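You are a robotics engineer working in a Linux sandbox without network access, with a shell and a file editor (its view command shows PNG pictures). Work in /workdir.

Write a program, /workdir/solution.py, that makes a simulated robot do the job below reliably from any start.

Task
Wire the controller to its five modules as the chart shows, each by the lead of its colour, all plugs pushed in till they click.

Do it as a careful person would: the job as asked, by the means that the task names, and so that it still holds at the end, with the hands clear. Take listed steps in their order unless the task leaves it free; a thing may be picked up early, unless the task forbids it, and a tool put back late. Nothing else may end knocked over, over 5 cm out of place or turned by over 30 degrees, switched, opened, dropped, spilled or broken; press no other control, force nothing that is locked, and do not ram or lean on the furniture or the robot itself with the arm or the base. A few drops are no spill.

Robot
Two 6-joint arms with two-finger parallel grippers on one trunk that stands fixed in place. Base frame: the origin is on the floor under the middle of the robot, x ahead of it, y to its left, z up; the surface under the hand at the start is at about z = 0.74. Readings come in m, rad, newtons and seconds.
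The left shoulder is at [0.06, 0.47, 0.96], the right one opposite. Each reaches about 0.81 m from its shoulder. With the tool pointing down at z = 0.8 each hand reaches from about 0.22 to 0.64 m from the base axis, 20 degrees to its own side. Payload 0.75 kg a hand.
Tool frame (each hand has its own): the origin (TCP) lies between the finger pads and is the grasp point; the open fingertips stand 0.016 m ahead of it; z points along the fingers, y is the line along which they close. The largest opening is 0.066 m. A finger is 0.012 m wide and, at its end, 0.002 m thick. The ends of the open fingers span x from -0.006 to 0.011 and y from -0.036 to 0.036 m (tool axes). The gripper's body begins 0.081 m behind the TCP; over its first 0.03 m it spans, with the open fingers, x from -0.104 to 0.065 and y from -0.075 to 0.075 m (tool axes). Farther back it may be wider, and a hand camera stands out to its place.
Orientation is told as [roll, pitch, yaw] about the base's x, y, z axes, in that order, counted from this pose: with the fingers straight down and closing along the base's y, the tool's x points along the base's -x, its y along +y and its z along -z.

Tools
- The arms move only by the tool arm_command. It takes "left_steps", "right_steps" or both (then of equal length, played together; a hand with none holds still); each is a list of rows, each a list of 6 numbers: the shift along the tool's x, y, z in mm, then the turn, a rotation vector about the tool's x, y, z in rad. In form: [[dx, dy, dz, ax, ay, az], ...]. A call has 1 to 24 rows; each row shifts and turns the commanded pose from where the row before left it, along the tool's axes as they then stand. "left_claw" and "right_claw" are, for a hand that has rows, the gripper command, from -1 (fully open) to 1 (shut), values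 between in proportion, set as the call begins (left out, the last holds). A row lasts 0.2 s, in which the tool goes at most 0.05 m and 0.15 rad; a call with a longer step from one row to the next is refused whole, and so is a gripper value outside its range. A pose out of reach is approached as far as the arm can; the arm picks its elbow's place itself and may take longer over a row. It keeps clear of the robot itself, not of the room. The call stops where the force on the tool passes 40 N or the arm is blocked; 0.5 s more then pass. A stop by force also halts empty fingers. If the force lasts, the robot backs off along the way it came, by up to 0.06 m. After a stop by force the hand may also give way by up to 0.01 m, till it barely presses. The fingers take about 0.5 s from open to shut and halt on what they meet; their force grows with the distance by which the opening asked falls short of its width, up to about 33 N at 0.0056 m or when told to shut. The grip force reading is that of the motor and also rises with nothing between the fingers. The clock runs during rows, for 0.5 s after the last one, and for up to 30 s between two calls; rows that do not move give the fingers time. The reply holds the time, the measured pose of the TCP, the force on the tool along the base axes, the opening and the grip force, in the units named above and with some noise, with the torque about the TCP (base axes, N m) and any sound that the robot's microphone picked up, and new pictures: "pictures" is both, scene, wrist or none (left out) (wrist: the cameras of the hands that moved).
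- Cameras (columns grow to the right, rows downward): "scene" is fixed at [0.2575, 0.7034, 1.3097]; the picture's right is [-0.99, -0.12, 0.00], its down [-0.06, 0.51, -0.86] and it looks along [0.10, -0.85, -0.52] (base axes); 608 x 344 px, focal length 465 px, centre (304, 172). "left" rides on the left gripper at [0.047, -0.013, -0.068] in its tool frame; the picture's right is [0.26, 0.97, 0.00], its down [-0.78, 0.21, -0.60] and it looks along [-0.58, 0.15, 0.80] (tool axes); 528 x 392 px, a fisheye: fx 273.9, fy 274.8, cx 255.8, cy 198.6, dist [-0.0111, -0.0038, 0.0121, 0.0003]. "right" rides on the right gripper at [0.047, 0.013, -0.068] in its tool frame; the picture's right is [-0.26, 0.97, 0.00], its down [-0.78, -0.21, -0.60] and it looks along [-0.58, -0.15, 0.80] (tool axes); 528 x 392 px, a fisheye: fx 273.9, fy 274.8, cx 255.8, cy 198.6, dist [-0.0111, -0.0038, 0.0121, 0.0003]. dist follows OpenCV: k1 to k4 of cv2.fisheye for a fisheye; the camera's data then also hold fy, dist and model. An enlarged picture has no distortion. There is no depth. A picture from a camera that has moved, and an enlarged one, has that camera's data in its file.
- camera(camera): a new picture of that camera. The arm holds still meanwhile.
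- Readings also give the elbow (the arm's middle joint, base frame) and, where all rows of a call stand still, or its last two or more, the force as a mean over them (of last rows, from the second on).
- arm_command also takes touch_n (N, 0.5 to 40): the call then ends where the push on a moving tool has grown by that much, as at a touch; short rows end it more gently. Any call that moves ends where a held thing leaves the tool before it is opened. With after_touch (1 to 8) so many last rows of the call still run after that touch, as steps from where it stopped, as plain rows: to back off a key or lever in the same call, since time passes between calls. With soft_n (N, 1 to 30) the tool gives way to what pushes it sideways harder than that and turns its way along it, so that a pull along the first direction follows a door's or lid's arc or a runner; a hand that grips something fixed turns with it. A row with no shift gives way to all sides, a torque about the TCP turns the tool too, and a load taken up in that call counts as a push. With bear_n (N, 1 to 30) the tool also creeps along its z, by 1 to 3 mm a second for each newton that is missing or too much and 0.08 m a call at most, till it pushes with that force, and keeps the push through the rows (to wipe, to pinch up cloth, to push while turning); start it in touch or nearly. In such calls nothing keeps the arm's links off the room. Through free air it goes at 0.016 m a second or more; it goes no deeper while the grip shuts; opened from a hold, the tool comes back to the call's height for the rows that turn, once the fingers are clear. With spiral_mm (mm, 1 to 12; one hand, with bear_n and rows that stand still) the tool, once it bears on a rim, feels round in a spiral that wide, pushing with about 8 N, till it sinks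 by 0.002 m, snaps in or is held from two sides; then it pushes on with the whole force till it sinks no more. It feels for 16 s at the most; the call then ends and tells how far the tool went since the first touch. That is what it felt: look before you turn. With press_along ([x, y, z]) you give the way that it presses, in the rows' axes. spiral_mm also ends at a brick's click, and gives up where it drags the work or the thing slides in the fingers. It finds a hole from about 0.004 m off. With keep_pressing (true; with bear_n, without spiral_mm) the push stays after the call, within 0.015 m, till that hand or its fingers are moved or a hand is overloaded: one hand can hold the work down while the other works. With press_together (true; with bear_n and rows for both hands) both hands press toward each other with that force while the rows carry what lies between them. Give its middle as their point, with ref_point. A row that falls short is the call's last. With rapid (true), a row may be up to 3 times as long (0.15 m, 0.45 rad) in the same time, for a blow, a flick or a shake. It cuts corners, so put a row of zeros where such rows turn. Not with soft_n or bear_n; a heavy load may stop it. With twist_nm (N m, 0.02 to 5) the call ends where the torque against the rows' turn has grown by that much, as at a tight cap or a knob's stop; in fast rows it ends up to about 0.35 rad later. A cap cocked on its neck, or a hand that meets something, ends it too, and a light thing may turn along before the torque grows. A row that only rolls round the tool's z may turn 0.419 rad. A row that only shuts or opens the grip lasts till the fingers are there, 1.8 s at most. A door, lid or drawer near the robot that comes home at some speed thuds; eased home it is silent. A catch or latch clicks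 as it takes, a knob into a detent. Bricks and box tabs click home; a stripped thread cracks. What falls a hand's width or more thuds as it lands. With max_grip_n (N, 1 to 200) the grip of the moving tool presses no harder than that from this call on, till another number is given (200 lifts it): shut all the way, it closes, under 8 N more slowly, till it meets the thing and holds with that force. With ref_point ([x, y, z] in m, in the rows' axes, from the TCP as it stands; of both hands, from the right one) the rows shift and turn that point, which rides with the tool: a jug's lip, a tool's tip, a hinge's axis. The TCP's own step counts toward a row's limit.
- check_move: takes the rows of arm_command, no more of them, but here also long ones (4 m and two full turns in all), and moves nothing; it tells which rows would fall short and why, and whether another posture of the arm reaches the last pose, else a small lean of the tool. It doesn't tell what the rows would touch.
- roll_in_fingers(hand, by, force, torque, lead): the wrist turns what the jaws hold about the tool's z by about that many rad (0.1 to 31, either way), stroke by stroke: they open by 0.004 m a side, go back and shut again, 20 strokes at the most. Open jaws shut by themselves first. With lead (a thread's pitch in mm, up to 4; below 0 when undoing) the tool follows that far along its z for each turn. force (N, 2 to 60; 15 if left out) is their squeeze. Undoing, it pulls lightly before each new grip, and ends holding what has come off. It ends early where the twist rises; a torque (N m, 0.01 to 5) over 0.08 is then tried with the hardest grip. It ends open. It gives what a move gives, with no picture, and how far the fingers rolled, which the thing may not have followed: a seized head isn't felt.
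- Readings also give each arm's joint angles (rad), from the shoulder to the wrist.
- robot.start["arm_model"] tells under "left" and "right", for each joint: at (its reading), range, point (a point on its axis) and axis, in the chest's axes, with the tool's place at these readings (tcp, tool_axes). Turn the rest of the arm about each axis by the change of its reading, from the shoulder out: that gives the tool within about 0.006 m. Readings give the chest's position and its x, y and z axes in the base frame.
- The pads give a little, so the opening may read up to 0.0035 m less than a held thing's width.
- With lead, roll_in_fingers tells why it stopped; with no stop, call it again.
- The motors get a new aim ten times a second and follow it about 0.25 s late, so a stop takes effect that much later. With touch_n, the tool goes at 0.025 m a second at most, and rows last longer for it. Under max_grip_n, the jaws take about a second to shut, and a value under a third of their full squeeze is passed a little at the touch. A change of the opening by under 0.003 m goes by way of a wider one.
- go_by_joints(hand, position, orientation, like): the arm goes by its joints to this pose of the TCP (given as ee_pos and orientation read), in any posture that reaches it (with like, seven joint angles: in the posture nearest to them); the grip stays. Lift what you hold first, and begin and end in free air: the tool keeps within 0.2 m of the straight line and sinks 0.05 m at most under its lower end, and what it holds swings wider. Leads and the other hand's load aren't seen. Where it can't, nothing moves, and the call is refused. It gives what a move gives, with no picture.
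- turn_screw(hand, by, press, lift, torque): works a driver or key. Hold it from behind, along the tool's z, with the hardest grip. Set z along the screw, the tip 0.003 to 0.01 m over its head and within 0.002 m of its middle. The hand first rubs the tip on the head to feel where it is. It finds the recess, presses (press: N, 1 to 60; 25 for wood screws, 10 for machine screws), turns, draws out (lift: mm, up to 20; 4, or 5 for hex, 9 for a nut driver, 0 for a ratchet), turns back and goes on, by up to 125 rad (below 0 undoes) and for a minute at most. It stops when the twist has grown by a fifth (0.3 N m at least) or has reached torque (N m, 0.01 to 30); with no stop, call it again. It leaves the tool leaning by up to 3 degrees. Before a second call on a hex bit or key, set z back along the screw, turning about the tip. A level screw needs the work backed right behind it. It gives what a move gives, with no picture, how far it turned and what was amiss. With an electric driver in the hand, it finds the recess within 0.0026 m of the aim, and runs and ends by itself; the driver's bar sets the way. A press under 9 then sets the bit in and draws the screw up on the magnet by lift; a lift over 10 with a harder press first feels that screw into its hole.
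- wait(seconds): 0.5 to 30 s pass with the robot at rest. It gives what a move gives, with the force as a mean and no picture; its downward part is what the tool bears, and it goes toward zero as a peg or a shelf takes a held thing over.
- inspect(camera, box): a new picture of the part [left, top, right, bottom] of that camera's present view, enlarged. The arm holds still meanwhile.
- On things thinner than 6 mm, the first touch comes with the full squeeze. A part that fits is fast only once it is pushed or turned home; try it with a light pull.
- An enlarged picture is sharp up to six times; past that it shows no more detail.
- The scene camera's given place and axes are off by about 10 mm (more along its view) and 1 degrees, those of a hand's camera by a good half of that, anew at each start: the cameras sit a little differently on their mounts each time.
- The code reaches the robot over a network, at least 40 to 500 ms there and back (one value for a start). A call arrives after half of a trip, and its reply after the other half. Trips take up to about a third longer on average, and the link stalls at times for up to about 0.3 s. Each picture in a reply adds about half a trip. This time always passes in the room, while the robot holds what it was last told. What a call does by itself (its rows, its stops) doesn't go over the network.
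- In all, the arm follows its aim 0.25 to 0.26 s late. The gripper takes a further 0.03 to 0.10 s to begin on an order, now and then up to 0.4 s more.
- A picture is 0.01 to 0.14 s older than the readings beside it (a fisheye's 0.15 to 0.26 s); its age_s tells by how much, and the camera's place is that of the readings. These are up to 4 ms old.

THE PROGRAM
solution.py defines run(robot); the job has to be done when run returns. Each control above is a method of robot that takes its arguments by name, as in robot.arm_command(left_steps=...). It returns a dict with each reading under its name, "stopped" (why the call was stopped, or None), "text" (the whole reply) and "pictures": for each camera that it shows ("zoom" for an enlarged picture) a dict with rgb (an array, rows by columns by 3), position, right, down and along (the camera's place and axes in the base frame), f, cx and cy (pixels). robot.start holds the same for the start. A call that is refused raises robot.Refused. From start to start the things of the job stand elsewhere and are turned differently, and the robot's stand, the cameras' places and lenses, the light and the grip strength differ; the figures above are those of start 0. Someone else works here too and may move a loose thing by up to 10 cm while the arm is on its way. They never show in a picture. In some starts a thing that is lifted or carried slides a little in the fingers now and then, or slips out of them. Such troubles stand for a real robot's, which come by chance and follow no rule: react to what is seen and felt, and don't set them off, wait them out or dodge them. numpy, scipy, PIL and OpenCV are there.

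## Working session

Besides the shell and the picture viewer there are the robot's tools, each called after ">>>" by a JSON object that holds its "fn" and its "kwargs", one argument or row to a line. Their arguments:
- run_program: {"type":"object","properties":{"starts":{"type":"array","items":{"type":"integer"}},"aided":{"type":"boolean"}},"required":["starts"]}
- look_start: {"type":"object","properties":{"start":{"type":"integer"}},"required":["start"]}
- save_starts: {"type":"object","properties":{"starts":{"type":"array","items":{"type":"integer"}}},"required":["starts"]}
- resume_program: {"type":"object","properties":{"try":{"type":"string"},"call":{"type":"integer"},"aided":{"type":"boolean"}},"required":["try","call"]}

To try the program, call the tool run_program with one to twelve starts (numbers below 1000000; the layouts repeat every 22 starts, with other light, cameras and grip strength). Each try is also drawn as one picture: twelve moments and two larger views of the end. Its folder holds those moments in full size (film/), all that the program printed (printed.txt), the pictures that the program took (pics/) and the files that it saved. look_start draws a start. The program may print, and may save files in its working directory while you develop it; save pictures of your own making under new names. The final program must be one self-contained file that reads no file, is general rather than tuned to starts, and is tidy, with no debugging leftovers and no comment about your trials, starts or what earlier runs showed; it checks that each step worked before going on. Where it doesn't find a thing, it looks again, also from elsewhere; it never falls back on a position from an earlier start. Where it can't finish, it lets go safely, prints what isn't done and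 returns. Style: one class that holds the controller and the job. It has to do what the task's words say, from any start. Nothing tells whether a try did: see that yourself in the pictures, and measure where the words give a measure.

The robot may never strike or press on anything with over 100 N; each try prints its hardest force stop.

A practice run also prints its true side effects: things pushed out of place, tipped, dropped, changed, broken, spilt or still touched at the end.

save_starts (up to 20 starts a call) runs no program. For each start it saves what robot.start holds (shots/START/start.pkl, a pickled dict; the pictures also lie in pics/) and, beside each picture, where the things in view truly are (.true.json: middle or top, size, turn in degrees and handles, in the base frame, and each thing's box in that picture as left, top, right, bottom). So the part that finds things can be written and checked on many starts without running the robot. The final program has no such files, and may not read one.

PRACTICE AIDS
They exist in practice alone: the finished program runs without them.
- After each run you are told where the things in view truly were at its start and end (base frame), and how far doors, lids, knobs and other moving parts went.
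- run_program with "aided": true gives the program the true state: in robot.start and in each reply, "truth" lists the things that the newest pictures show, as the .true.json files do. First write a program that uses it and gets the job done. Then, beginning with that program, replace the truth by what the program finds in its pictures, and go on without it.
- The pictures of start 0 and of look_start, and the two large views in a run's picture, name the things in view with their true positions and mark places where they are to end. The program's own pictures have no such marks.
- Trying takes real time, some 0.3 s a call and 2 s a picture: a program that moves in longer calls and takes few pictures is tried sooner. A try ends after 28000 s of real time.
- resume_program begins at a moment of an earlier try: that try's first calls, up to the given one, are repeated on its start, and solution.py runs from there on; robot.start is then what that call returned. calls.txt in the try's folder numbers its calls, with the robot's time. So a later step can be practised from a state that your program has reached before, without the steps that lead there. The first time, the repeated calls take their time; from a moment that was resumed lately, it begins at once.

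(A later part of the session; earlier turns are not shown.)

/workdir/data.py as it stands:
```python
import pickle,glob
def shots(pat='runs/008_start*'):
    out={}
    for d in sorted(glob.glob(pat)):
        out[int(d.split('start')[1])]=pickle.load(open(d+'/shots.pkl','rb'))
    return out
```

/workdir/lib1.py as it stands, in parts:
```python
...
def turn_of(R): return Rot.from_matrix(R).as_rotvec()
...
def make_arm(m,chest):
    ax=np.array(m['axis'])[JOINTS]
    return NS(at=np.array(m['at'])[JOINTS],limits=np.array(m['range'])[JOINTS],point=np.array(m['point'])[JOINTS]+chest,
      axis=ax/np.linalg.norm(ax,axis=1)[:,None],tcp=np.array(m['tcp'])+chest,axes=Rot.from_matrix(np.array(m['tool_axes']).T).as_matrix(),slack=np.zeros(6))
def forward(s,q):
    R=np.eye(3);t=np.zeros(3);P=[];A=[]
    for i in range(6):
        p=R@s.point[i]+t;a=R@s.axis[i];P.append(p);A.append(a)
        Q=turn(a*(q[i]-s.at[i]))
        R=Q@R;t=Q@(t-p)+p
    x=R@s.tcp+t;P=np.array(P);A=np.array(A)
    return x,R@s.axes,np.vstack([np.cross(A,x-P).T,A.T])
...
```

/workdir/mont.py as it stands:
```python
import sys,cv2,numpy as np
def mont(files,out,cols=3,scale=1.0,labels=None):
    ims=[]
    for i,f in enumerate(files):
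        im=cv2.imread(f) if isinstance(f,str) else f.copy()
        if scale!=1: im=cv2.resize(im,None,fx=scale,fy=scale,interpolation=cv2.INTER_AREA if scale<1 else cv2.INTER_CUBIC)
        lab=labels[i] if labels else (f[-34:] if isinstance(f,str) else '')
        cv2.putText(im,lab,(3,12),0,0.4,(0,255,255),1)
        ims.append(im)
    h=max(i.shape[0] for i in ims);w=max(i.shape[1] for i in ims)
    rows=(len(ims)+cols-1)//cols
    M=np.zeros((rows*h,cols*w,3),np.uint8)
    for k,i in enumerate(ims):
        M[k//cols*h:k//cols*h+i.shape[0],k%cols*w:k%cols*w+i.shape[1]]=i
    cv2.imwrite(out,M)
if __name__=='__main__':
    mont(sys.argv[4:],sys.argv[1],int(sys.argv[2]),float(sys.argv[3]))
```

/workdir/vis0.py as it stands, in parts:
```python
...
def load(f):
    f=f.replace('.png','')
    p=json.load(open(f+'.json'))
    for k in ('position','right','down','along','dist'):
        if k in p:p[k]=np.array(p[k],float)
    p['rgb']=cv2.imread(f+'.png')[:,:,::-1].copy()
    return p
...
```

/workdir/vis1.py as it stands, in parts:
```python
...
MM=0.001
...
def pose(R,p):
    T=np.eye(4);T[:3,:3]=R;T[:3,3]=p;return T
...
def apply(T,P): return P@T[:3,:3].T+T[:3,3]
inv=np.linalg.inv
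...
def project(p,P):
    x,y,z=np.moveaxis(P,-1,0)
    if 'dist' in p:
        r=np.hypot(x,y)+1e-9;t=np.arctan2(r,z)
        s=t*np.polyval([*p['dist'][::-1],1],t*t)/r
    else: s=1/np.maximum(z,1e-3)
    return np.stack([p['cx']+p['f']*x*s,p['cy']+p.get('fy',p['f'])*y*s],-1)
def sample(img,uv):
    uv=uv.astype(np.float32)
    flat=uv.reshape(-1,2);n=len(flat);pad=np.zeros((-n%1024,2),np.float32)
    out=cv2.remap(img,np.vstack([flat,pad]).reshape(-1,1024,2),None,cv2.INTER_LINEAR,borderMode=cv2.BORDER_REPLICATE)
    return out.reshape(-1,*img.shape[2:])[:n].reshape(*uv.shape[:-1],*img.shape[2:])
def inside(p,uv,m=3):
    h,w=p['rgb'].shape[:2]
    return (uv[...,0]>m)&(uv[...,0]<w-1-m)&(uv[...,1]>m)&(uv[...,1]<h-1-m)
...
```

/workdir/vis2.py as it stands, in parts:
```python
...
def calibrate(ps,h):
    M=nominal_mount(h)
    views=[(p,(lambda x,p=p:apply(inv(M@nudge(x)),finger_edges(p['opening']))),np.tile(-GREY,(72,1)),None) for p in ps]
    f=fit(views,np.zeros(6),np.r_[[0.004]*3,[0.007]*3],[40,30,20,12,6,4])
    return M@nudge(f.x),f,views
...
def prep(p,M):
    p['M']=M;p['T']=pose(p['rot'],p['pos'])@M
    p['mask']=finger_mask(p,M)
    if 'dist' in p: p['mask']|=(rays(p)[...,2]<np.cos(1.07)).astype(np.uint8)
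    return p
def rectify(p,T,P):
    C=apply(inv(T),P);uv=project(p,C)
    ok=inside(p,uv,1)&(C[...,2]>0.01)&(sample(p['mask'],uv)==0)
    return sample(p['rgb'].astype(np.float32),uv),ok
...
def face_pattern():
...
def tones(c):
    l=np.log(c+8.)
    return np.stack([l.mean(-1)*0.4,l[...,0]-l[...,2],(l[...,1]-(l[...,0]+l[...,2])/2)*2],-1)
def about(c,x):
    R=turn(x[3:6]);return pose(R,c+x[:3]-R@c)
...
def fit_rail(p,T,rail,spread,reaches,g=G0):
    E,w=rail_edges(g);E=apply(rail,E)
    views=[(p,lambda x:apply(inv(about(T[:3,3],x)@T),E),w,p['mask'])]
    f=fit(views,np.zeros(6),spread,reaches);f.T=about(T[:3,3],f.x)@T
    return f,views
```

>>> {"fn": "run_program", "kwargs": {
  "starts": [0,2,5,6,10,13,14,19]
}}

```text
start 0: the program ran to its end; ended at 34 s after 24 calls; force stops 0; side effects: none; picture: runs/012_start0/film.png
truly, at the start (base frame, m): green lead middle [0.272, 0.111, 0.743]; green plug middle [0.382, 0.143, 0.747], turned -87.0 degrees; green plug middle [0.385, 0.089, 0.747], turned -87.0 degrees; white lead middle [0.28, -0.12, 0.745]; white plug middle [0.392, -0.094, 0.747], turned -86.0 degrees; white plug middle [0.391, -0.147, 0.747], turned -91.0 degrees; black lead middle [0.352, -0.089, 0.744]; black plug middle [0.465, -0.058, 0.747], turned -87.0 degrees; black plug middle [0.463, -0.113, 0.747], turned -88.0 degrees; yellow lead middle [0.37, 0.191, 0.743]; yellow plug middle [0.478, 0.167, 0.747], turned -109.0 degrees; yellow plug middle [0.461, 0.116, 0.747], turned -109.0 degrees; red lead middle [0.333, -0.039, 0.744]; red plug middle [0.411, 0.047, 0.747], turned -58.0 degrees; red plug middle [0.441, 0.0, 0.747], turned -57.0 degrees; top cover middle [0.433, -0.355, 0.747], turned -90.0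 degrees
truly, at the end (base frame, m): green lead middle [0.272, 0.111, 0.743]; green plug middle [0.382, 0.143, 0.747], turned -87.0 degrees; green plug middle [0.385, 0.089, 0.747], turned -87.0 degrees; white lead middle [0.28, -0.12, 0.745]; white plug middle [0.392, -0.094, 0.747], turned -86.0 degrees; white plug middle [0.391, -0.147, 0.747], turned -91.0 degrees; black lead middle [0.352, -0.089, 0.744]; black plug middle [0.465, -0.058, 0.747], turned -87.0 degrees; black plug middle [0.463, -0.113, 0.747], turned -88.0 degrees; yellow lead middle [0.37, 0.191, 0.743]; yellow plug middle [0.478, 0.167, 0.747], turned -109.0 degrees; yellow plug middle [0.461, 0.116, 0.747], turned -109.0 degrees; red lead middle [0.333, -0.039, 0.744]; red plug middle [0.411, 0.047, 0.747], turned -58.0 degrees; red plug middle [0.441, 0.0, 0.747], turned -57.0 degrees; divider disc middle [0.348, -0.38, 0.747], turned -90.0 degrees

start 2: the program ran to its end; ended at 32 s after 24 calls; force stops 0; side effects: none; picture: runs/012_start2/film.png
truly, at the start (base frame, m): green lead middle [0.264, 0.183, 0.743]; green plug middle [0.379, 0.187, 0.747], turned -102.0 degrees; green plug middle [0.368, 0.134, 0.747], turned -102.0 degrees; white lead middle [0.302, -0.094, 0.743]; white plug middle [0.386, -0.015, 0.747], turned -60.0 degrees; white plug middle [0.413, -0.063, 0.747], turned -60.0 degrees; black lead middle [0.38, -0.191, 0.743]; black plug middle [0.492, -0.165, 0.747], turned -91.0 degrees; black plug middle [0.492, -0.22, 0.747], turned -91.0 degrees; yellow lead middle [0.379, 0.315, 0.743]; yellow plug middle [0.492, 0.294, 0.747], turned -115.0 degrees; yellow plug middle [0.47, 0.244, 0.747], turned -115.0 degrees; red lead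 middle [0.345, 0.047, 0.743]; red plug middle [0.46, 0.059, 0.747], turned -98.0 degrees; red plug middle [0.452, 0.005, 0.747], turned -98.0 degrees; top cover middle [0.433, -0.305, 0.747], turned -90.0 degrees
truly, at the end (base frame, m): green lead middle [0.264, 0.183, 0.743]; green plug middle [0.379, 0.187, 0.747], turned -102.0 degrees; green plug middle [0.368, 0.134, 0.747], turned -102.0 degrees; white lead middle [0.302, -0.094, 0.743]; white plug middle [0.386, -0.015, 0.747], turned -60.0 degrees; white plug middle [0.413, -0.063, 0.747], turned -60.0 degrees; black lead middle [0.38, -0.191, 0.743]; black plug middle [0.492, -0.165, 0.747], turned -91.0 degrees; black plug middle [0.492, -0.22, 0.747], turned -91.0 degrees; yellow lead middle [0.379, 0.315, 0.743]; yellow plug middle [0.492, 0.294, 0.747], turned -115.0 degrees; yellow plug middle [0.47, 0.244, 0.747], turned -115.0 degrees; red lead middle [0.345, 0.047, 0.743]; red plug middle [0.46, 0.059, 0.747], turned -98.0 degrees; red plug middle [0.452, 0.005, 0.747], turned -98.0 degrees; lamp core middle [0.343, -0.405, 0.752], turned -90.0 degrees

start 5: the program ran to its end; ended at 26 s after 24 calls; force stops 0; side effects: none; picture: runs/012_start5/film.png
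truly, at the start (base frame, m): green lead middle [0.364, 0.194, 0.743]; green plug middle [0.478, 0.178, 0.747], turned -112.0 degrees; green plug middle [0.458, 0.128, 0.747], turned -112.0 degrees; white lead middle [0.328, -0.056, 0.745]; white plug middle [0.432, -0.006, 0.747], turned -78.0 degrees; white plug middle [0.443, -0.059, 0.747], turned -80.0 degrees; black lead middle [0.398, -0.094, 0.743]; black plug middle [0.503, -0.141, 0.747], turned -128.0 degrees; black plug middle [0.47, -0.184, 0.747], turned -128.0 degrees; yellow lead middle [0.321, 0.292, 0.743]; yellow plug middle [0.434, 0.314, 0.747], turned -93.0 degrees; yellow plug middle [0.431, 0.26, 0.747], turned -93.0 degrees; red lead middle [0.357, 0.066, 0.743]; red plug middle [0.471, 0.086, 0.747], turned -94.0 degrees; red plug middle [0.467, 0.032, 0.747], turned -94.0 degrees; top cover middle [0.433, -0.305, 0.747], turned -90.0 degrees
truly, at the end (base frame, m): green lead middle [0.364, 0.194, 0.743]; green plug middle [0.478, 0.178, 0.747], turned -112.0 degrees; green plug middle [0.458, 0.128, 0.747], turned -112.0 degrees; white lead middle [0.328, -0.056, 0.745]; white plug middle [0.432, -0.006, 0.747], turned -78.0 degrees; white plug middle [0.443, -0.059, 0.747], turned -80.0 degrees; black lead middle [0.398, -0.094, 0.743]; black plug middle [0.503, -0.141, 0.747], turned -128.0 degrees; black plug middle [0.47, -0.184, 0.747], turned -128.0 degrees; yellow lead middle [0.321, 0.292, 0.743]; yellow plug middle [0.434, 0.314, 0.747], turned -93.0 degrees; yellow plug middle [0.431, 0.26, 0.747], turned -93.0 degrees; red lead middle [0.357, 0.066, 0.743]; red plug middle [0.471, 0.086, 0.747], turned -94.0 degrees; red plug middle [0.467, 0.032, 0.747], turned -94.0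 degrees; lamp core middle [0.343, -0.405, 0.752], turned -90.0 degrees

start 6: the program ran to its end; ended at 37 s after 24 calls; force stops 0; side effects: none; picture: runs/012_start6/film.png
truly, at the start (base frame, m): green lead middle [0.267, 0.116, 0.744]; green plug middle [0.371, 0.176, 0.748], turned -73.0 degrees; green plug middle [0.381, 0.094, 0.748], turned -83.0 degrees; white lead middle [0.258, -0.046, 0.743]; white plug middle [0.36, 0.006, 0.747], turned -77.0 degrees; white plug middle [0.373, -0.046, 0.747], turned -77.0 degrees; black lead middle [0.375, -0.068, 0.743]; black plug middle [0.484, -0.024, 0.747], turned -111.0 degrees; black plug middle [0.465, -0.074, 0.747], turned -111.0 degrees; yellow lead middle [0.376, 0.156, 0.744]; yellow plug middle [0.463, 0.231, 0.747], turned -64.0 degrees; yellow plug middle [0.489, 0.181, 0.747], turned -64.0 degrees; red lead middle [0.366, 0.112, 0.744]; red plug middle [0.481, 0.135, 0.748], turned -91.0 degrees; red plug middle [0.475, 0.082, 0.747], turned -88.0 degrees; divider disc middle [0.348, -0.33, 0.747], turned -90.0 degrees
truly, at the end (base frame, m): green lead middle [0.267, 0.116, 0.744]; green plug middle [0.371, 0.176, 0.748], turned -73.0 degrees; green plug middle [0.381, 0.094, 0.748], turned -83.0 degrees; white lead middle [0.258, -0.046, 0.743]; white plug middle [0.36, 0.006, 0.747], turned -77.0 degrees; white plug middle [0.373, -0.046, 0.747], turned -77.0 degrees; black lead middle [0.375, -0.068, 0.743]; black plug middle [0.484, -0.024, 0.747], turned -111.0 degrees; black plug middle [0.465, -0.074, 0.747], turned -111.0 degrees; yellow lead middle [0.376, 0.156, 0.744]; yellow plug middle [0.463, 0.231, 0.747], turned -64.0 degrees; yellow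 plug middle [0.489, 0.181, 0.747], turned -64.0 degrees; red lead middle [0.366, 0.112, 0.744]; red plug middle [0.481, 0.135, 0.748], turned -91.0 degrees; red plug middle [0.475, 0.082, 0.747], turned -88.0 degrees; lamp core middle [0.343, -0.405, 0.752], turned -90.0 degrees

start 10: the program ran to its end; ended at 35 s after 24 calls; force stops 0; side effects: none; picture: runs/012_start10/film.png
truly, at the start (base frame, m): green lead middle [0.349, 0.069, 0.743]; green plug middle [0.455, 0.113, 0.747], turned -81.0 degrees; green plug middle [0.463, 0.059, 0.747], turned -81.0 degrees; white lead middle [0.294, -0.133, 0.745]; white plug middle [0.406, -0.106, 0.748], turned -81.0 degrees; white plug middle [0.404, -0.158, 0.747], turned -96.0 degrees; black lead middle [0.357, -0.19, 0.743]; black plug middle [0.475, -0.196, 0.747], turned -114.0 degrees; black plug middle [0.453, -0.245, 0.747], turned -114.0 degrees; yellow lead middle [0.263, 0.22, 0.743]; yellow plug middle [0.377, 0.203, 0.747], turned -113.0 degrees; yellow plug middle [0.356, 0.153, 0.747], turned -113.0 degrees; red lead middle [0.368, -0.097, 0.743]; red plug middle [0.473, -0.053, 0.747], turned -81.0 degrees; red plug middle [0.483, -0.107, 0.747], turned -81.0 degrees; top cover middle [0.433, -0.405, 0.747], turned -90.0 degrees
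truly, at the end (base frame, m): green lead middle [0.349, 0.069, 0.743]; green plug middle [0.455, 0.113, 0.747], turned -81.0 degrees; green plug middle [0.463, 0.059, 0.747], turned -81.0 degrees; white lead middle [0.294, -0.133, 0.745]; white plug middle [0.406, -0.106, 0.748], turned -81.0 degrees; white plug middle [0.404, -0.158, 0.747], turned -96.0 degrees; black lead middle [0.357, -0.19, 0.743]; black plug middle [0.475, -0.196, 0.747], turned -114.0 degrees; black plug middle [0.453, -0.245, 0.747], turned -114.0 degrees; yellow lead middle [0.263, 0.22, 0.743]; yellow plug middle [0.377, 0.203, 0.747], turned -113.0 degrees; yellow plug middle [0.356, 0.153, 0.747], turned -113.0 degrees; red lead middle [0.368, -0.097, 0.743]; red plug middle [0.473, -0.053, 0.747], turned -81.0 degrees; red plug middle [0.483, -0.107, 0.747], turned -81.0 degrees; divider disc middle [0.348, -0.43, 0.747], turned -90.0 degrees

start 13: the program ran to its end; ended at 27 s after 24 calls; force stops 0; side effects: none; picture: runs/012_start13/film.png
truly, at the start (base frame, m): green lead middle [0.307, 0.147, 0.744]; green plug middle [0.42, 0.143, 0.747], turned -109.0 degrees; green plug middle [0.409, 0.086, 0.747], turned -104.0 degrees; white lead middle [0.308, -0.143, 0.746]; white plug middle [0.41, -0.105, 0.747], turned 115.0 degrees; white plug middle [0.416, -0.153, 0.748], turned 79.0 degrees; black lead middle [0.342, -0.191, 0.743]; black plug middle [0.455, -0.17, 0.747], turned -93.0 degrees; black plug middle [0.452, -0.224, 0.747], turned -93.0 degrees; yellow lead middle [0.316, 0.213, 0.743]; yellow plug middle [0.404, 0.285, 0.747], turned -63.0 degrees; yellow plug middle [0.43, 0.237, 0.747], turned -65.0 degrees; red lead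 middle [0.352, -0.029, 0.743]; red plug middle [0.453, 0.026, 0.747], turned -74.0 degrees; red plug middle [0.466, -0.026, 0.747], turned -79.0 degrees; top cover middle [0.433, -0.355, 0.747], turned -90.0 degrees
truly, at the end (base frame, m): green lead middle [0.307, 0.147, 0.744]; green plug middle [0.42, 0.143, 0.747], turned -109.0 degrees; green plug middle [0.409, 0.086, 0.747], turned -104.0 degrees; white lead middle [0.308, -0.143, 0.746]; white plug middle [0.41, -0.105, 0.747], turned 115.0 degrees; white plug middle [0.416, -0.153, 0.748], turned 79.0 degrees; black lead middle [0.342, -0.191, 0.743]; black plug middle [0.455, -0.17, 0.747], turned -93.0 degrees; black plug middle [0.452, -0.224, 0.747], turned -93.0 degrees; yellow lead middle [0.316, 0.213, 0.743]; yellow plug middle [0.404, 0.285, 0.747], turned -63.0 degrees; yellow plug middle [0.43, 0.237, 0.747], turned -65.0 degrees; red lead middle [0.352, -0.029, 0.743]; red plug middle [0.453, 0.026, 0.747], turned -74.0 degrees; red plug middle [0.466, -0.026, 0.747], turned -79.0 degrees; divider disc middle [0.348, -0.38, 0.747], turned -90.0 degrees

start 14: the program ran to its end; ended at 30 s after 24 calls; force stops 0; side effects: none; picture: runs/012_start14/film.png
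truly, at the start (base frame, m): green lead middle [0.294, 0.223, 0.743]; green plug middle [0.407, 0.2, 0.747], turned -115.0 degrees; green plug middle [0.384, 0.151, 0.747], turned -115.0 degrees; white lead middle [0.289, -0.08, 0.743]; white plug middle [0.395, -0.038, 0.747], turned -82.0 degrees; white plug middle [0.403, -0.091, 0.747], turned -82.0 degrees; black lead middle [0.279, -0.165, 0.743]; black plug middle [0.389, -0.129, 0.747], turned -85.0 degrees; black plug middle [0.393, -0.183, 0.747], turned -85.0 degrees; yellow lead middle [0.318, 0.373, 0.739]; yellow plug middle [0.426, 0.333, 0.747], turned -125.0 degrees; yellow plug middle [0.395, 0.289, 0.747], turned -125.0 degrees; red lead middle [0.355, 0.123, 0.743]; red plug middle [0.471, 0.104, 0.747], turned -122.0 degrees; red plug middle [0.443, 0.058, 0.747], turned -122.0 degrees; top cover middle [0.433, -0.305, 0.747], turned -90.0 degrees
truly, at the end (base frame, m): green lead middle [0.294, 0.223, 0.743]; green plug middle [0.407, 0.2, 0.747], turned -115.0 degrees; green plug middle [0.384, 0.151, 0.747], turned -115.0 degrees; white lead middle [0.289, -0.08, 0.743]; white plug middle [0.395, -0.038, 0.747], turned -82.0 degrees; white plug middle [0.403, -0.091, 0.747], turned -82.0 degrees; black lead middle [0.279, -0.165, 0.743]; black plug middle [0.389, -0.129, 0.747], turned -85.0 degrees; black plug middle [0.393, -0.183, 0.747], turned -85.0 degrees; yellow lead middle [0.318, 0.373, 0.739]; yellow plug middle [0.426, 0.333, 0.747], turned -125.0 degrees; yellow plug middle [0.395, 0.289, 0.747], turned -125.0 degrees; red lead middle [0.355, 0.123, 0.743]; red plug middle [0.471, 0.104, 0.747], turned -122.0 degrees; red plug middle [0.443, 0.058, 0.747], turned -122.0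 degrees; lamp core middle [0.343, -0.405, 0.752], turned -90.0 degrees

start 19: the program ran to its end; ended at 29 s after 24 calls; force stops 0; side effects: none; picture: runs/012_start19/film.png
truly, at the start (base frame, m): green lead middle [0.297, 0.035, 0.743]; green plug middle [0.396, 0.092, 0.747], turned -74.0 degrees; green plug middle [0.412, 0.041, 0.747], turned -74.0 degrees; white lead middle [0.311, -0.136, 0.743]; white plug middle [0.422, -0.106, 0.747], turned -87.0 degrees; white plug middle [0.421, -0.143, 0.747], turned -79.0 degrees; black lead middle [0.379, -0.219, 0.743]; black plug middle [0.486, -0.26, 0.747], turned -125.0 degrees; black plug middle [0.456, -0.305, 0.747], turned -124.0 degrees; yellow lead middle [0.382, 0.136, 0.743]; yellow plug middle [0.488, 0.128, 0.747], turned -96.0 degrees; yellow plug middle [0.483, 0.074, 0.747], turned -96.0 degrees; red lead middle [0.306, -0.037, 0.743]; red plug middle [0.416, -0.004, 0.747], turned -87.0 degrees; red plug middle [0.419, -0.058, 0.747], turned -87.0 degrees; top cover middle [0.433, -0.405, 0.747], turned -90.0 degrees
truly, at the end (base frame, m): green lead middle [0.297, 0.035, 0.743]; green plug middle [0.396, 0.092, 0.747], turned -74.0 degrees; green plug middle [0.412, 0.041, 0.747], turned -74.0 degrees; white lead middle [0.311, -0.136, 0.743]; white plug middle [0.422, -0.106, 0.747], turned -87.0 degrees; white plug middle [0.421, -0.143, 0.747], turned -79.0 degrees; black lead middle [0.379, -0.219, 0.743]; black plug middle [0.486, -0.26, 0.747], turned -125.0 degrees; black plug middle [0.456, -0.305, 0.747], turned -124.0 degrees; yellow lead middle [0.382, 0.136, 0.743]; yellow plug middle [0.488, 0.128, 0.747], turned -96.0 degrees;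 yellow plug middle [0.483, 0.074, 0.747], turned -96.0 degrees; red lead middle [0.306, -0.037, 0.743]; red plug middle [0.416, -0.004, 0.747], turned -87.0 degrees; red plug middle [0.419, -0.058, 0.747], turned -87.0 degrees; divider disc middle [0.348, -0.43, 0.747], turned -90.0 degrees
```

```bash
cd /workdir && cat > vis3.py <<'E'
from vis2 import *
def rail_guesses(p,T,rail,ys,count=4):
    P,want=face_pattern()
    img=tones(cv2.GaussianBlur(p['rgb'].astype(np.float32),(0,0),p['f']/140)).astype(np.float32)
    found=[]
    for pitch in np.radians(np.arange(-8,8.1,1.6)):
      for roll in np.radians(np.arange(-7.5,7.6,3)):
        Tc=about(T[:3,3],np.array([0,0,0,roll,pitch,0]))@T
        C=apply(inv(Tc),apply(rail,P)[None]+ys[:,None,None]*[0,1,0]);uv=project(p,C)
        w=((inside(p,uv)&(sample(p['mask'],uv)==0))/(np.linalg.norm(C,axis=-1)+0.1)**2)[...,None]
        a,b=[v-(v*w).sum(1,keepdims=True)/(w.sum(1,keepdims=True)+1e-9) for v in (sample(img,uv),want)]
        sc=(a*b*w).sum((1,2))/np.sqrt((a*a*w).sum((1,2))*(b*b*w).sum((1,2))+1e-9)*np.minimum(1,(w>0).sum((1,2))/250)
        found+=[(s,y,Tc) for s,y in zip(sc,ys)]
    found.sort(key=lambda f:-f[0]);out=[]
    for s,y,Tc in found:
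        if all(abs(y-o)>0.012 for o,_ in out): out.append((y,Tc))
        if len(out)==count:break
    return [pose(np.eye(3),[0,-y,0])@Tc for y,Tc in out]
def locate(p,T,rail,ys):
    best=None
    for G in rail_guesses(p,T,rail,ys):
        for reaches in ([12,12,10,8,6],[10,8,6,4],[6,4,3]):
            f,v=fit_rail(p,G,rail,np.r_[[0.012]*3,[0.05]*3],reaches);G=f.T
        f.score=2*f.hits-f.seen
        if best is None or f.score>best.score: best=f
    return best
E
cat > t7.py <<'E'
from vis3 import *
import data,mont
D=data.shots('runs/012_start*');out={};ims=[]
R0=pose(np.eye(3),[0.523,0.06,0.780])
X,Y=np.meshgrid(np.arange(0.56,0.24,-0.001),np.arange(0.32,-0.42,-0.001),indexing='ij')
for s in D:
  S=D[s][0];y0=None;acc=0;wt=0;out[s]=[]
  for h in ('left','right'):
    M,f,_=calibrate([p for p in S if p['hand']==h and p['tag']=='finger'],h)
    p=[prep(p,M) for p in S if p['hand']==h and p['tag']=='rail'][0]
    g=locate(p,p['T'],R0,np.arange(-0.18,0.18,0.006))
    Tt=g.T@inv(M);B=Tt[:3,3]-p['pos'];E=p['rot'].T@Tt[:3,:3]
    print(s,h,f.hits,f.seen,g.hits,g.seen,B*1000,np.degrees(turn_of(E)))
    for p in [prep(p,M) for p in S if p['hand']==h and p['tag']=='survey']:
        p['T']=pose(p['rot']@E,p['pos']+B)@M;out[s].append(p)
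        P=np.dstack([X,Y+0.06,X*0+0.7475]);im,ok=rectify(p,p['T'],P)
        w=ok/np.linalg.norm(P-p['T'][:3,3],axis=2)**30;acc=acc+im*w[...,None];wt=wt+w
  ims.append((acc/(wt[...,None]+1e-9)).astype(np.uint8)[:,:,::-1])
pickle.dump(out,open('tmp/surveys.pkl','wb'))
mont.mont(ims,'tmp/m.png',2,1.1,[str(s) for s in D])
E
python3 t7.py
```

```text
0 left 142 144 237 237 [ 1.5472 20.2616  1.667 ] [-0.0062  0.4084 -4.5313]
0 right 117 142 196 196 [ 0.9342 13.8876 -6.6568] [0.5867 3.0888 7.3413]
10 left 137 138 190 190 [-5.6947 69.9751 -1.6421] [ 1.7631  2.5033 -1.1957]
10 right 131 143 266 266 [-1.3961 81.3629  5.3384] [-1.665  -1.014  -1.7829]
13 left 144 144 199 199 [-1.0042 18.5721  2.3327] [0.1358 1.4343 3.9516]
13 right 121 129 219 221 [-5.4222 24.6314  1.0308] [-1.651   1.5519 -0.0254]
14 left 137 137 239 239 [ -9.5949 -30.1853  -6.9067] [ 1.7561  2.7551 -2.9551]
14 right 140 140 207 207 [  2.3198 -31.9898  -0.1109] [ 0.5638 -0.257  -1.8802]
19 left 140 144 199 200 [ 9.0216 81.8193 -0.195 ] [-2.196   1.2926 -0.2802]
19 right 140 141 256 256 [ 5.1646 58.9529 -2.1036] [ 1.7309  3.496  -2.5758]
2 left 138 138 257 265 [ 10.2643 -20.7214   0.069 ] [-2.2925 -0.2663  1.1426]
2 right 144 144 182 197 [ -1.4086 -15.6396   7.1371] [-0.5437 -0.2119 -2.5727]
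5 left 142 142 268 268 [  3.4997 -28.9459   4.1715] [-0.8853 -0.4156  3.167 ]
5 right 139 142 215 215 [ -0.6918 -38.4812  -1.9669] [-0.025   5.0739  6.172 ]
6 left 142 144 253 253 [  1.9699 -30.3038   1.1025] [-0.1238 -0.2831 -2.7459]
6 right 135 144 241 241 [ -4.2251 -20.3596   3.9945] [-1.5838 -0.3461 -0.6124]
```

View /workdir/tmp/m.png

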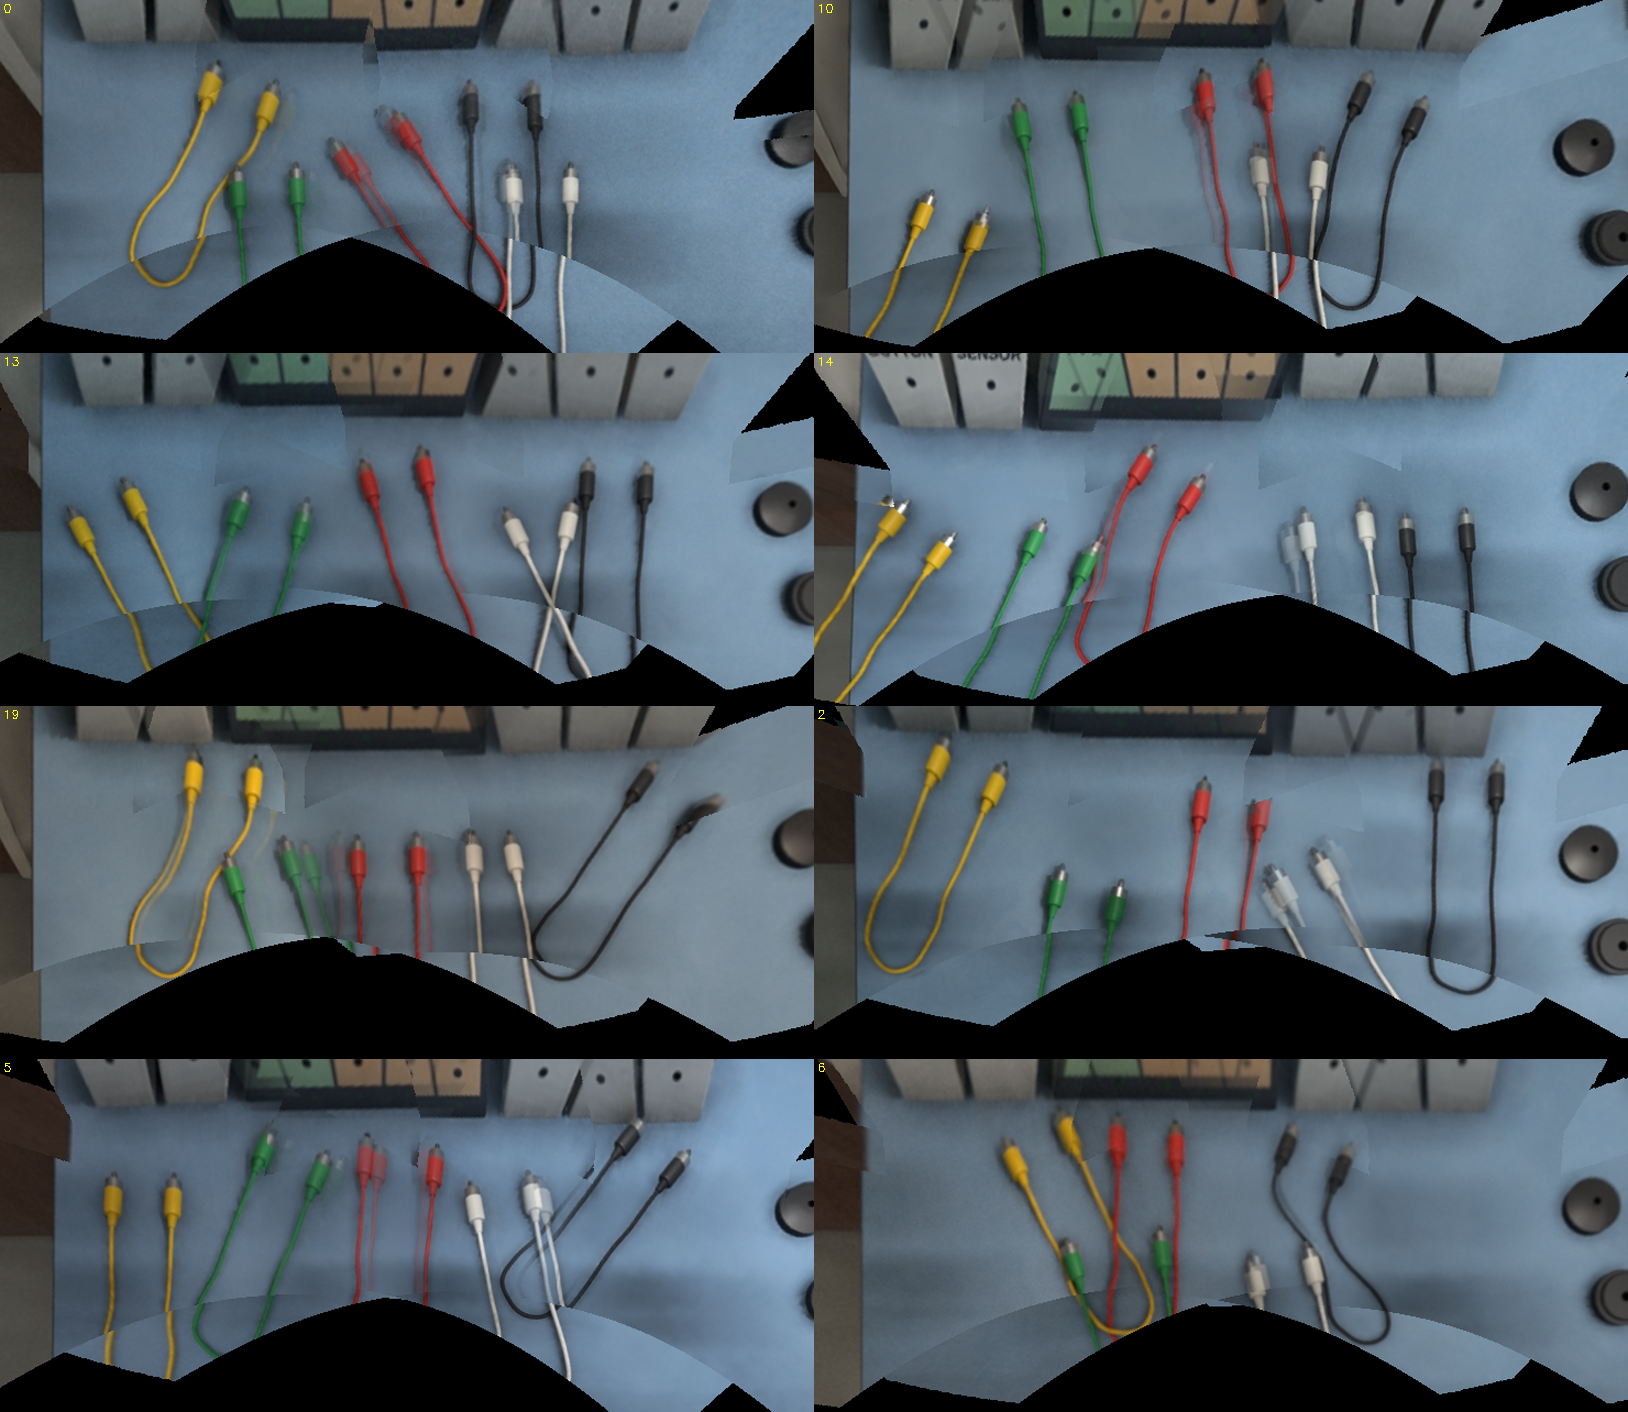

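```bash
cd /workdir && cat > t8.py <<'E'
from vis3 import *
import data,mont
MT=pickle.load(open('tmp/mounts.pkl','rb'))
Y0={1:0.14,12:-0.01,18:0.09,3:-0.01,6:0.09,8:-0.01,0:0.04,10:-0.01,13:0.04,14:0.09,19:-0.01,2:0.09,5:0.09}
out={}
for pat in ('runs/012_start*','runs/008_start*'):
 D=data.shots(pat)
 for s in D:
  S=D[s][0];R0=pose(np.eye(3),[0.523,Y0[s],0.780])
  for h in ('left','right'):
    M,f,_=calibrate([p for p in S if p['hand']==h and p['tag']=='finger'],h)
    for p in [prep(p,M) for p in S if p['hand']==h and ('dist' in p or p['opening']>0.05 and p['tag']=='finger')]:
        g=locate(p,p['T'],R0,np.arange(-0.05,0.051,0.006))
        if g.hits>60 and g.hits>0.9*g.seen:
            out.setdefault((s,h),[]).append(dict(q=p['q'],pos=p['pos'],rot=p['rot'],T=g.T,cov=g.cov,M=M,hits=g.hits,arm=D[s][-1][h],slack=p['slack']))
pickle.dump(out,open('tmp/poses.pkl','wb'))
E
time python3 t8.py; cat > t9.py <<'E'
from vis3 import *
O=pickle.load(open('tmp/poses.pkl','rb'))
for k in [(0,'right'),(14,'left'),(19,'left'),(2,'left'),(5,'right'),(6,'left'),(18,'left'),(8,'left')]:
    for o in O[k]:
        Tt=o['T']@inv(o['M']);print(k,o['pos'].round(2),o['q'].round(1),((Tt[:3,3]-o['pos'])*1000).round(1),np.degrees(turn_of(o['rot'].T@Tt[:3,:3])).round(1),o['hits'])
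E
python3 t9.py
```

```text
(0, 'right') [ 0.3  -0.12  0.92] [1.  0.3 1.6 0.  1.2 1. ] [-4.8 -8.9  0.1] [-3.4  2.4  5.9] 73
(0, 'right') [0.33 0.02 0.88] [ 1.3  0.7  1.3 -0.7  1.1  1.6] [ 0.9 -7.  -7.3] [0.4 2.9 7.2] 195
(0, 'right') [ 0.37 -0.02  0.9 ] [ 1.   0.7  1.1 -0.2  1.3  1.1] [-1.3 -2.1 -2.3] [-1.5  3.3  7.1] 177
(0, 'right') [ 0.37 -0.18  0.91] [ 0.8  0.2  1.8 -0.1  1.   0.9] [-2.8 -2.3 -2.1] [-1.9  2.3  7.9] 171
(14, 'left') [0.3  0.12 0.92] [1.  0.3 1.6 0.  1.2 1. ] [-6.8 -5.2 -3.5] [ 4.1  0.4 -2.2] 254
(14, 'left') [0.33 0.08 0.88] [ 1.2  0.4  1.8 -0.8  0.9  1.7] [-9.6 -0.2 -6.9] [ 1.8  2.8 -3. ] 239
(14, 'left') [0.37 0.08 0.9 ] [ 1.   0.5  1.4 -0.2  1.1  1. ] [-5.  -4.4 -1.5] [ 3.6  1.4 -2.5] 217
(14, 'left') [0.37 0.24 0.9 ] [ 0.7  0.1  2.  -0.1  0.9  0.8] [-3.4 -3.7 -1.3] [ 3.6 -0.1 -3.1] 107
(19, 'left') [0.3  0.11 0.92] [1.  0.3 1.6 0.  1.2 1. ] [ 1.8  9.3 -2.6] [-0.9  1.5  0.1] 127
(19, 'left') [0.33 0.08 0.88] [ 1.2  0.4  1.8 -0.8  0.9  1.7] [ 9.  11.8 -0.2] [-2.2  1.3 -0.3] 199
(19, 'left') [0.37 0.08 0.9 ] [ 1.   0.5  1.4 -0.2  1.1  1. ] [ 3.5  9.1 -1.5] [-1.3  1.9  0. ] 127
(2, 'left') [0.3  0.12 0.91] [1.  0.3 1.7 0.  1.2 1. ] [ 2.5  7.8 -4.9] [-2.4  0.3  0.5] 239
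(2, 'left') [0.33 0.08 0.88] [ 1.2  0.4  1.8 -0.7  0.9  1.7] [10.3  9.3  0.1] [-2.3 -0.3  1.1] 257
(2, 'left') [0.37 0.08 0.9 ] [ 1.   0.5  1.4 -0.2  1.1  1. ] [ 3.8  8.6 -2.4] [-2.5  1.   0.8] 205
(2, 'left') [0.37 0.24 0.9 ] [ 0.7  0.1  2.  -0.1  0.9  0.8] [ 5.4  6.4 -0. ] [-2.3  2.8  0.7] 75
(5, 'right') [0.33 0.02 0.88] [ 1.3  0.7  1.3 -0.7  1.1  1.5] [-0.7 -8.5 -2. ] [-0.   5.1  6.2] 215
(5, 'right') [ 0.37 -0.18  0.9 ] [ 0.8  0.3  1.8 -0.2  1.   0.9] [0.2 2.7 1.4] [-2.8  3.4  5.8] 156
(6, 'left') [0.3  0.12 0.91] [1.  0.3 1.6 0.  1.2 1. ] [-0.3  0.  -2.6] [-0.1 -0.6 -3. ] 221
(6, 'left') [0.33 0.08 0.88] [ 1.2  0.4  1.8 -0.7  0.9  1.7] [ 2.  -0.3  1.1] [-0.1 -0.3 -2.7] 253
(6, 'left') [0.37 0.08 0.9 ] [ 1.   0.5  1.4 -0.2  1.1  1. ] [0.4 0.1 0.4] [-0.2  0.6 -3.1] 219
(6, 'left') [0.37 0.24 0.9 ] [ 0.7  0.1  2.  -0.1  0.9  0.8] [ 0.7  0.6 -0.8] [-0.4  0.4 -2.9] 82
(6, 'left') [0.3  0.12 0.92] [1.  0.3 1.7 0.  1.2 1. ] [-1.   1.4 -2.4] [-0.1 -0.3 -2.8] 221
(6, 'left') [0.36 0.08 0.9 ] [ 1.   0.4  1.5 -0.3  1.   1.2] [ 1.6 -0.2  1.2] [ 0.   0.1 -3.3] 235
(6, 'left') [0.44 0.16 0.81] [ 0.8  0.5  1.7 -0.4  0.7  1.1] [-0.5  0.  -1.5] [-0.2 -0.3 -2.9] 119
(6, 'left') [0.44 0.04 0.81] [ 0.9  0.8  1.2 -0.4  1.   1.1] [-0.5 -1.2 -1. ] [-0.5 -0.1 -3.3] 158
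(6, 'left') [0.37 0.18 0.79] [ 0.9  0.5  1.9 -0.5  0.7  1.6] [ 1.5 -1.5  0.5] [-0.7  0.5 -3.2] 79
(6, 'left') [0.46 0.23 0.79] [ 0.7  0.6  1.7 -0.5  0.7  1.5] [ 0.4 -1.2 -2.9] [ 0.4 -1.2 -2.9] 76
(6, 'left') [0.48 0.14 0.79] [ 0.8  0.7  1.5 -0.3  0.7  1. ] [ 0.2 -0.7 -0.9] [-0.2 -0.5 -3. ] 126
(18, 'left') [0.3  0.12 0.92] [1.  0.3 1.6 0.  1.2 1. ] [ 0.7  3.4 -1.8] [-1.1 -0.2  2.8] 244
(18, 'left') [0.36 0.08 0.9 ] [ 1.   0.4  1.6 -0.3  1.   1.2] [ 1.1  2.5 -1. ] [-1.3  0.6  2.8] 205
(18, 'left') [0.44 0.16 0.81] [ 0.8  0.5  1.7 -0.4  0.7  1.1] [ 1.2  2.2 -3.5] [-1.1  0.1  3.2] 104
(18, 'left') [0.44 0.04 0.81] [ 0.9  0.8  1.2 -0.3  1.   1.1] [ 1.3  2.5 -2.7] [-1.1 -0.2  2.9] 154
(18, 'left') [0.42 0.21 0.79] [ 0.7  0.4  2.  -0.3  0.4  0.6] [ 1.8 -0.4 -3.8] [-1.1  0.2  3.1] 135
(18, 'left') [0.47 0.08 0.79] [ 0.8  0.7  1.4 -0.2  0.7  0.6] [ 0.   1.5 -3.1] [-0.9  0.7  3.1] 153
(8, 'left') [0.3  0.12 0.92] [ 1.   0.3  1.6 -0.   1.2  0.9] [-5.5  0.6 -0.6] [ 3.7  1.5 -2.3] 115
(8, 'left') [0.36 0.08 0.9 ] [ 1.   0.4  1.6 -0.3  1.   1.2] [-2.9  0.9  0.6] [ 2.3  2.8 -3.4] 181
(8, 'left') [0.44 0.16 0.81] [ 0.8  0.5  1.7 -0.4  0.7  1.1] [-2.5  2.3 -2.1] [ 2.5  1.1 -3.9] 87
(8, 'left') [0.44 0.04 0.81] [ 0.9  0.8  1.2 -0.3  1.   1.1] [-3.9  0.5 -1.5] [ 2.3  1.6 -3.6] 124
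(8, 'left') [0.39 0.08 0.79] [ 1.   0.6  1.6 -0.4  0.7  1.2] [-3.7  1.6 -2.8] [ 2.1  0.8 -3.9] 110
real	1m8.436s
user	1m7.797s
sys	0m0.714s
```

```bash
cd /workdir && cat > t9.py <<'E'
from vis3 import *
O=pickle.load(open('tmp/poses.pkl','rb'))
def design(o):
    a=make_arm(o['arm'],np.array([0,0,0.96]));x,R,J=forward(a,o['q'])
    Tt=o['T']@inv(o['M'])
    e=np.r_[Tt[:3,3]-o['pos'],turn_of(Tt[:3,:3]@o['rot'].T)]
    Z=np.zeros((3,3))
    tool=np.block([[R,Z],[Z,R]])
    g=-J[2]  # gravity lever
    return e,np.c_[J,tool,np.eye(6)[:,:3],J[:,1]*g[1],J[:,2]*g[2],J[:,3]*g[3],J[:,4]*g[4]]
W=1/np.r_[[0.0008]*3,[0.006]*3]
for name,pri in (('tool',np.r_[[1e-6]*6,[0.005]*3,[0.06]*3,[0.004]*3,[1e-6]*4]),('joints',np.r_[[0.02]*3,[0.05]*3,[0.001]*3,[0.005]*3,[1e-6]*3,[1e-6]*4]),('both',np.r_[[0.02]*3,[0.05]*3,[0.005]*3,[0.05]*3,[0.004]*3,[1e-6]*4]),('grav',np.r_[[0.02]*3,[0.05]*3,[0.005]*3,[0.05]*3,[0.004]*3,[0.1]*4])):
    rs=[];X=[]
    for k in O:
        if len(O[k])<4:continue
        d=[design(o) for o in O[k]];e=np.concatenate([a*W for a,_ in d]);A=np.vstack([b*W[:,None] for _,b in d])*pri
        x=np.linalg.solve(A.T@A+np.eye(len(pri)),A.T@e);rs.append(((e-A@x).reshape(-1,6)/W));X.append(x*pri)
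        if name=='both':print(k,len(O[k]),(x*pri*1000).round(0)[:15])
    print(name,np.vstack(rs).std(0)*1000);print('  mean',(np.mean(X,0)*1000).round(1));print('  std',(np.std(X,0)*1000).round(1))
E
python3 t9.py
```

```text
tool [ 1.1095  2.3178  1.2367  9.2287 11.7848  9.2637]
  mean [ 0.  -0.  -0.   0.  -0.   0.  -0.1  0.6  0.9 -1.5  4.1 -9.5 -0.8  0.5 -0.5  0.  -0.   0.  -0. ]
  std [ 0.   0.   0.   0.   0.   0.   4.8  3.4  4.8 30.9 32.5 55.4  4.   2.6  4.6  0.   0.   0.   0. ]
joints [0.9498 1.8628 1.2105 5.5736 8.703  6.2119]
  mean [ 0.6  0.2  1.4  4.6 -2.9  5.9 -0.3  0.2  0.7  0.1  0.7 -0.1  0.   0.  -0.   0.  -0.   0.  -0. ]
  std [15.7 10.3 14.  42.9 27.1 42.5  1.   1.2  0.6  5.2  4.1  0.4  0.   0.   0.   0.   0.   0.   0. ]
(0, 'left') 4 [  5.  -6. -10.   1.   9.  37.  -3.   2.   5.   2.  13. -37.  -4.   1.  -2.]
(0, 'right') 4 [-10. -16.  17.  51.  -8.  46.   5.  -2.   3.  -4.  11.  46.   7.  -2.  -0.]
(10, 'left') 4 [ -2.  -5. -12.  56. -28.  -9.  -3.   5.   4.   1.   3.   9.  -5.   3.  -1.]
(13, 'right') 4 [ 23. -10.  18.   8. -46.   7.  -1.  -4.   5.  15.   9.   7.   5.  -3.   6.]
(14, 'left') 4 [ -9.  -6.   7.  56. -50.   5.  -0.   3.   2.  -3.   1.  -5.  -6.   2.  -1.]
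(19, 'right') 4 [-10.   3. -13.  66.  35. -42.  -5.  -3.   3.   5.   2. -42.   3.  -2.   2.]
(2, 'left') 4 [  8.  18. -13.  -7.  43.  -1.  -5.   2.   5.   0.  -0.   1.   4.   2.   6.]
(5, 'left') 4 [ 32. -11.  23. -43. -12.   0.  -4.   4.   6. -35.   8.  -0.   7.   2.   4.]
(6, 'left') 11 [  5.  -2.  -4. -12.  10.  31.  -0.   1.   2.   3.   5. -31.  -0.  -1.  -1.]
(6, 'right') 10 [ 16.  13. -15. -30.  -8.   8.   1.   1.   1. -15.   8.   8.  -3.  -1.   3.]
(1, 'left') 8 [-13. -13.   4.  40.  -9.  13.   2.   1.   1.  -1.  -7. -13.  -1.   0.  -4.]
(12, 'left') 5 [ -2.   5.  -5.  -1.  30. -10.  -0.  -0.   2.   6.  -2.  10.   2.  -1.   0.]
(12, 'right') 5 [  28.   15.   -2. -109.  -42.  -15.    1.    4.    1.   12.   -4.  -15.   -8.    3.    3.]
(18, 'left') 6 [  6.   5. -11. -11.  20. -20.  -1.   0.   2.  -5.   2.  20.  -0.   2.  -2.]
(18, 'right') 5 [ 26.  -6.  -5. -10. -47.  39.   1.  -2.  -0.   8.  25.  39.  -1. -11.  -6.]
(3, 'left') 5 [ 12.  15. -10. -41.  16.   9.  -2.  -1.   0.  10. -18.  -9.  -1.  -1.   0.]
(3, 'right') 7 [ -7.   5.  -8.   8.  25. -21.  -0.   1.   1. -11.  -2. -21.  -0.  -1.  -1.]
(8, 'left') 5 [ -3.  -2.  -7.  39.   2.  15.  -0.   1.   2.  27.   4. -16.  -2.   3.  -1.]
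(8, 'right') 7 [-9.  5. -4. 22. 18. -1. -2. -1. -1. -3.  4. -1.  1. -1. -1.]
both [0.7006 1.6158 1.0731 5.9415 8.2149 6.1053]
  mean [ 5.   0.4 -2.6  4.3 -2.2  4.8 -1.   0.6  2.3  0.6  3.2 -2.7 -0.1 -0.2  0.3  0.  -0.   0.  -0. ]
  std [13.8  9.9 11.  41.9 28.4 22.   2.4  2.4  1.8 12.5  8.6 22.3  3.9  3.1  3.   0.   0.   0.   0. ]
grav [0.6858 1.4306 0.8655 6.3238 8.2583 5.6003]
  mean [  5.   -4.6   8.2   3.1   2.6   4.6  -1.6   1.    2.3  -0.9   2.7  -2.6  -0.7  -0.   -0.4  10.6 -45.2  27.4 -19.1]
  std [13.6 18.5 13.6 42.3 26.3 21.7  2.1  2.   2.1 11.9  8.1 22.   3.4  2.8  3.1 21.9 46.5 74.5 83. ]
```

```bash
cd /workdir && cat > t10.py <<'E'
from vis3 import *
import data,json,glob
Y0={1:0.14,12:-0.01,18:0.09,3:-0.01,6:0.09,8:-0.01,0:0.04,10:-0.01,13:0.04,14:0.09,19:-0.01,2:0.09,5:0.09}
def truth(s):
    T={}
    for f in glob.glob(f'shots/{s}/**/*.true.json',recursive=True):
        d=json.load(open(f))
        for t in (d if isinstance(d,list) else d.get('things',d)):
            if t['name'].endswith('plug'): T[t['name'],tuple(t['centre'])]=t
    return list(T.values())
out=[]
for pat in ('runs/012_start*','runs/008_start*'):
 D=data.shots(pat)
 for s in D:
  S=D[s][0];R0=pose(np.eye(3),[0.523,Y0[s],0.780])
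  for h in ('left','right'):
    M,f,_=calibrate([p for p in S if p['hand']==h and p['tag']=='finger'],h)
    last=None
    for p in [prep(p,M) for p in S if p['hand']==h and p['tag']!='finger']:
        if 'dist' in p:
            g=locate(p,p['T'],R0,np.arange(-0.05,0.051,0.006));last=g.T if g.hits>50 and g.hits>0.85*g.seen else None
        if last is not None:
            p['T']=pose(np.eye(3),[-0.523,-Y0[s],-0.74])@last;p['start']=s
            p['truth']=[(t['name'].split()[0],np.array(t['centre'])-[0.523,Y0[s],0.7395],np.radians((t['yaw']+180)%180-90)) for t in truth(s)];out.append(p)
pickle.dump(out,open('tmp/located.pkl','wb'));print(len(out))
E
python3 t10.py; cat > t11.py <<'E'
from vis3 import *
import mont
L=pickle.load(open('tmp/located.pkl','rb'))
X,Y=np.meshgrid(np.arange(-0.01,-0.3,-0.002),np.arange(0.28,-0.35,-0.002),indexing='ij');P=np.dstack([X,Y,0*X])
col={'green':(0,200,0),'white':(255,255,255),'black':(0,0,0),'yellow':(0,220,220),'red':(0,0,255),'bench':(255,150,0)}
im=np.full((700,1600,3),128,np.uint8);st={k:[] for k in col}
for p in L:
    c,ok=rectify(p,p['T'],P)
    if ok.sum()<500:continue
    b=np.median(c[ok],0)
    def feat(c):
        l=np.log(c+6)-np.log(b+6);return np.stack([l.mean(-1),l[...,0]-l[...,2],l[...,1]-(l[...,0]+l[...,2])/2],-1)
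    for n,ce,yaw in p['truth']:
        d=np.array([np.cos(yaw),np.sin(yaw),0]);e=np.cross([0,0,1],d)
        Q=np.array([ce+d*s*MM+e*t*MM for s in (-9,-6,-3,0) for t in (-4,-2,0,2,4)]);v,o=rectify(p,p['T'],Q)
        if o.all(): st[n]+=list(feat(v))
    v=c[ok];st['bench']+=list(feat(v[np.random.randint(len(v),size=40)]))
for n in st:
    F=np.array(st[n]);print(n,len(F),np.percentile(F,[2,10,50,90,98],axis=0).T.round(2).tolist())
    for f in F:
        cv2.circle(im,(int(150+f[1]*250),int(400-f[2]*250)),1,col[n],-1);cv2.circle(im,(int(1000+f[1]*250),int(250-f[0]*250)),1,col[n],-1)
cv2.imwrite('tmp/m.png',im)
E
python3 t11.py
```

```text
150
green 2820 [[-0.9, -0.74, -0.45, -0.17, -0.06], [-0.13, -0.08, 0.03, 0.14, 0.18], [0.44, 0.49, 0.66, 0.74, 0.78]]
white 2860 [[-0.01, 0.16, 0.48, 0.65, 0.74], [0.29, 0.34, 0.38, 0.42, 0.44], [-0.02, -0.01, -0.0, 0.01, 0.02]]
black 2200 [[-1.29, -1.13, -0.8, -0.46, -0.19], [0.18, 0.23, 0.3, 0.34, 0.36], [-0.05, -0.04, -0.02, -0.01, 0.0]]
yellow 2360 [[-0.57, -0.4, -0.16, 0.05, 0.14], [1.33, 1.45, 1.86, 2.21, 2.37], [0.31, 0.36, 0.54, 0.71, 0.78]]
red 3480 [[-0.93, -0.71, -0.43, -0.16, -0.02], [1.14, 1.27, 1.5, 1.61, 1.67], [-0.59, -0.57, -0.52, -0.44, -0.39]]
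bench 6000 [[-0.89, -0.4, -0.01, 0.22, 0.32], [-0.09, -0.06, -0.02, 0.09, 1.47], [-0.43, -0.01, 0.0, 0.02, 0.59]]
```

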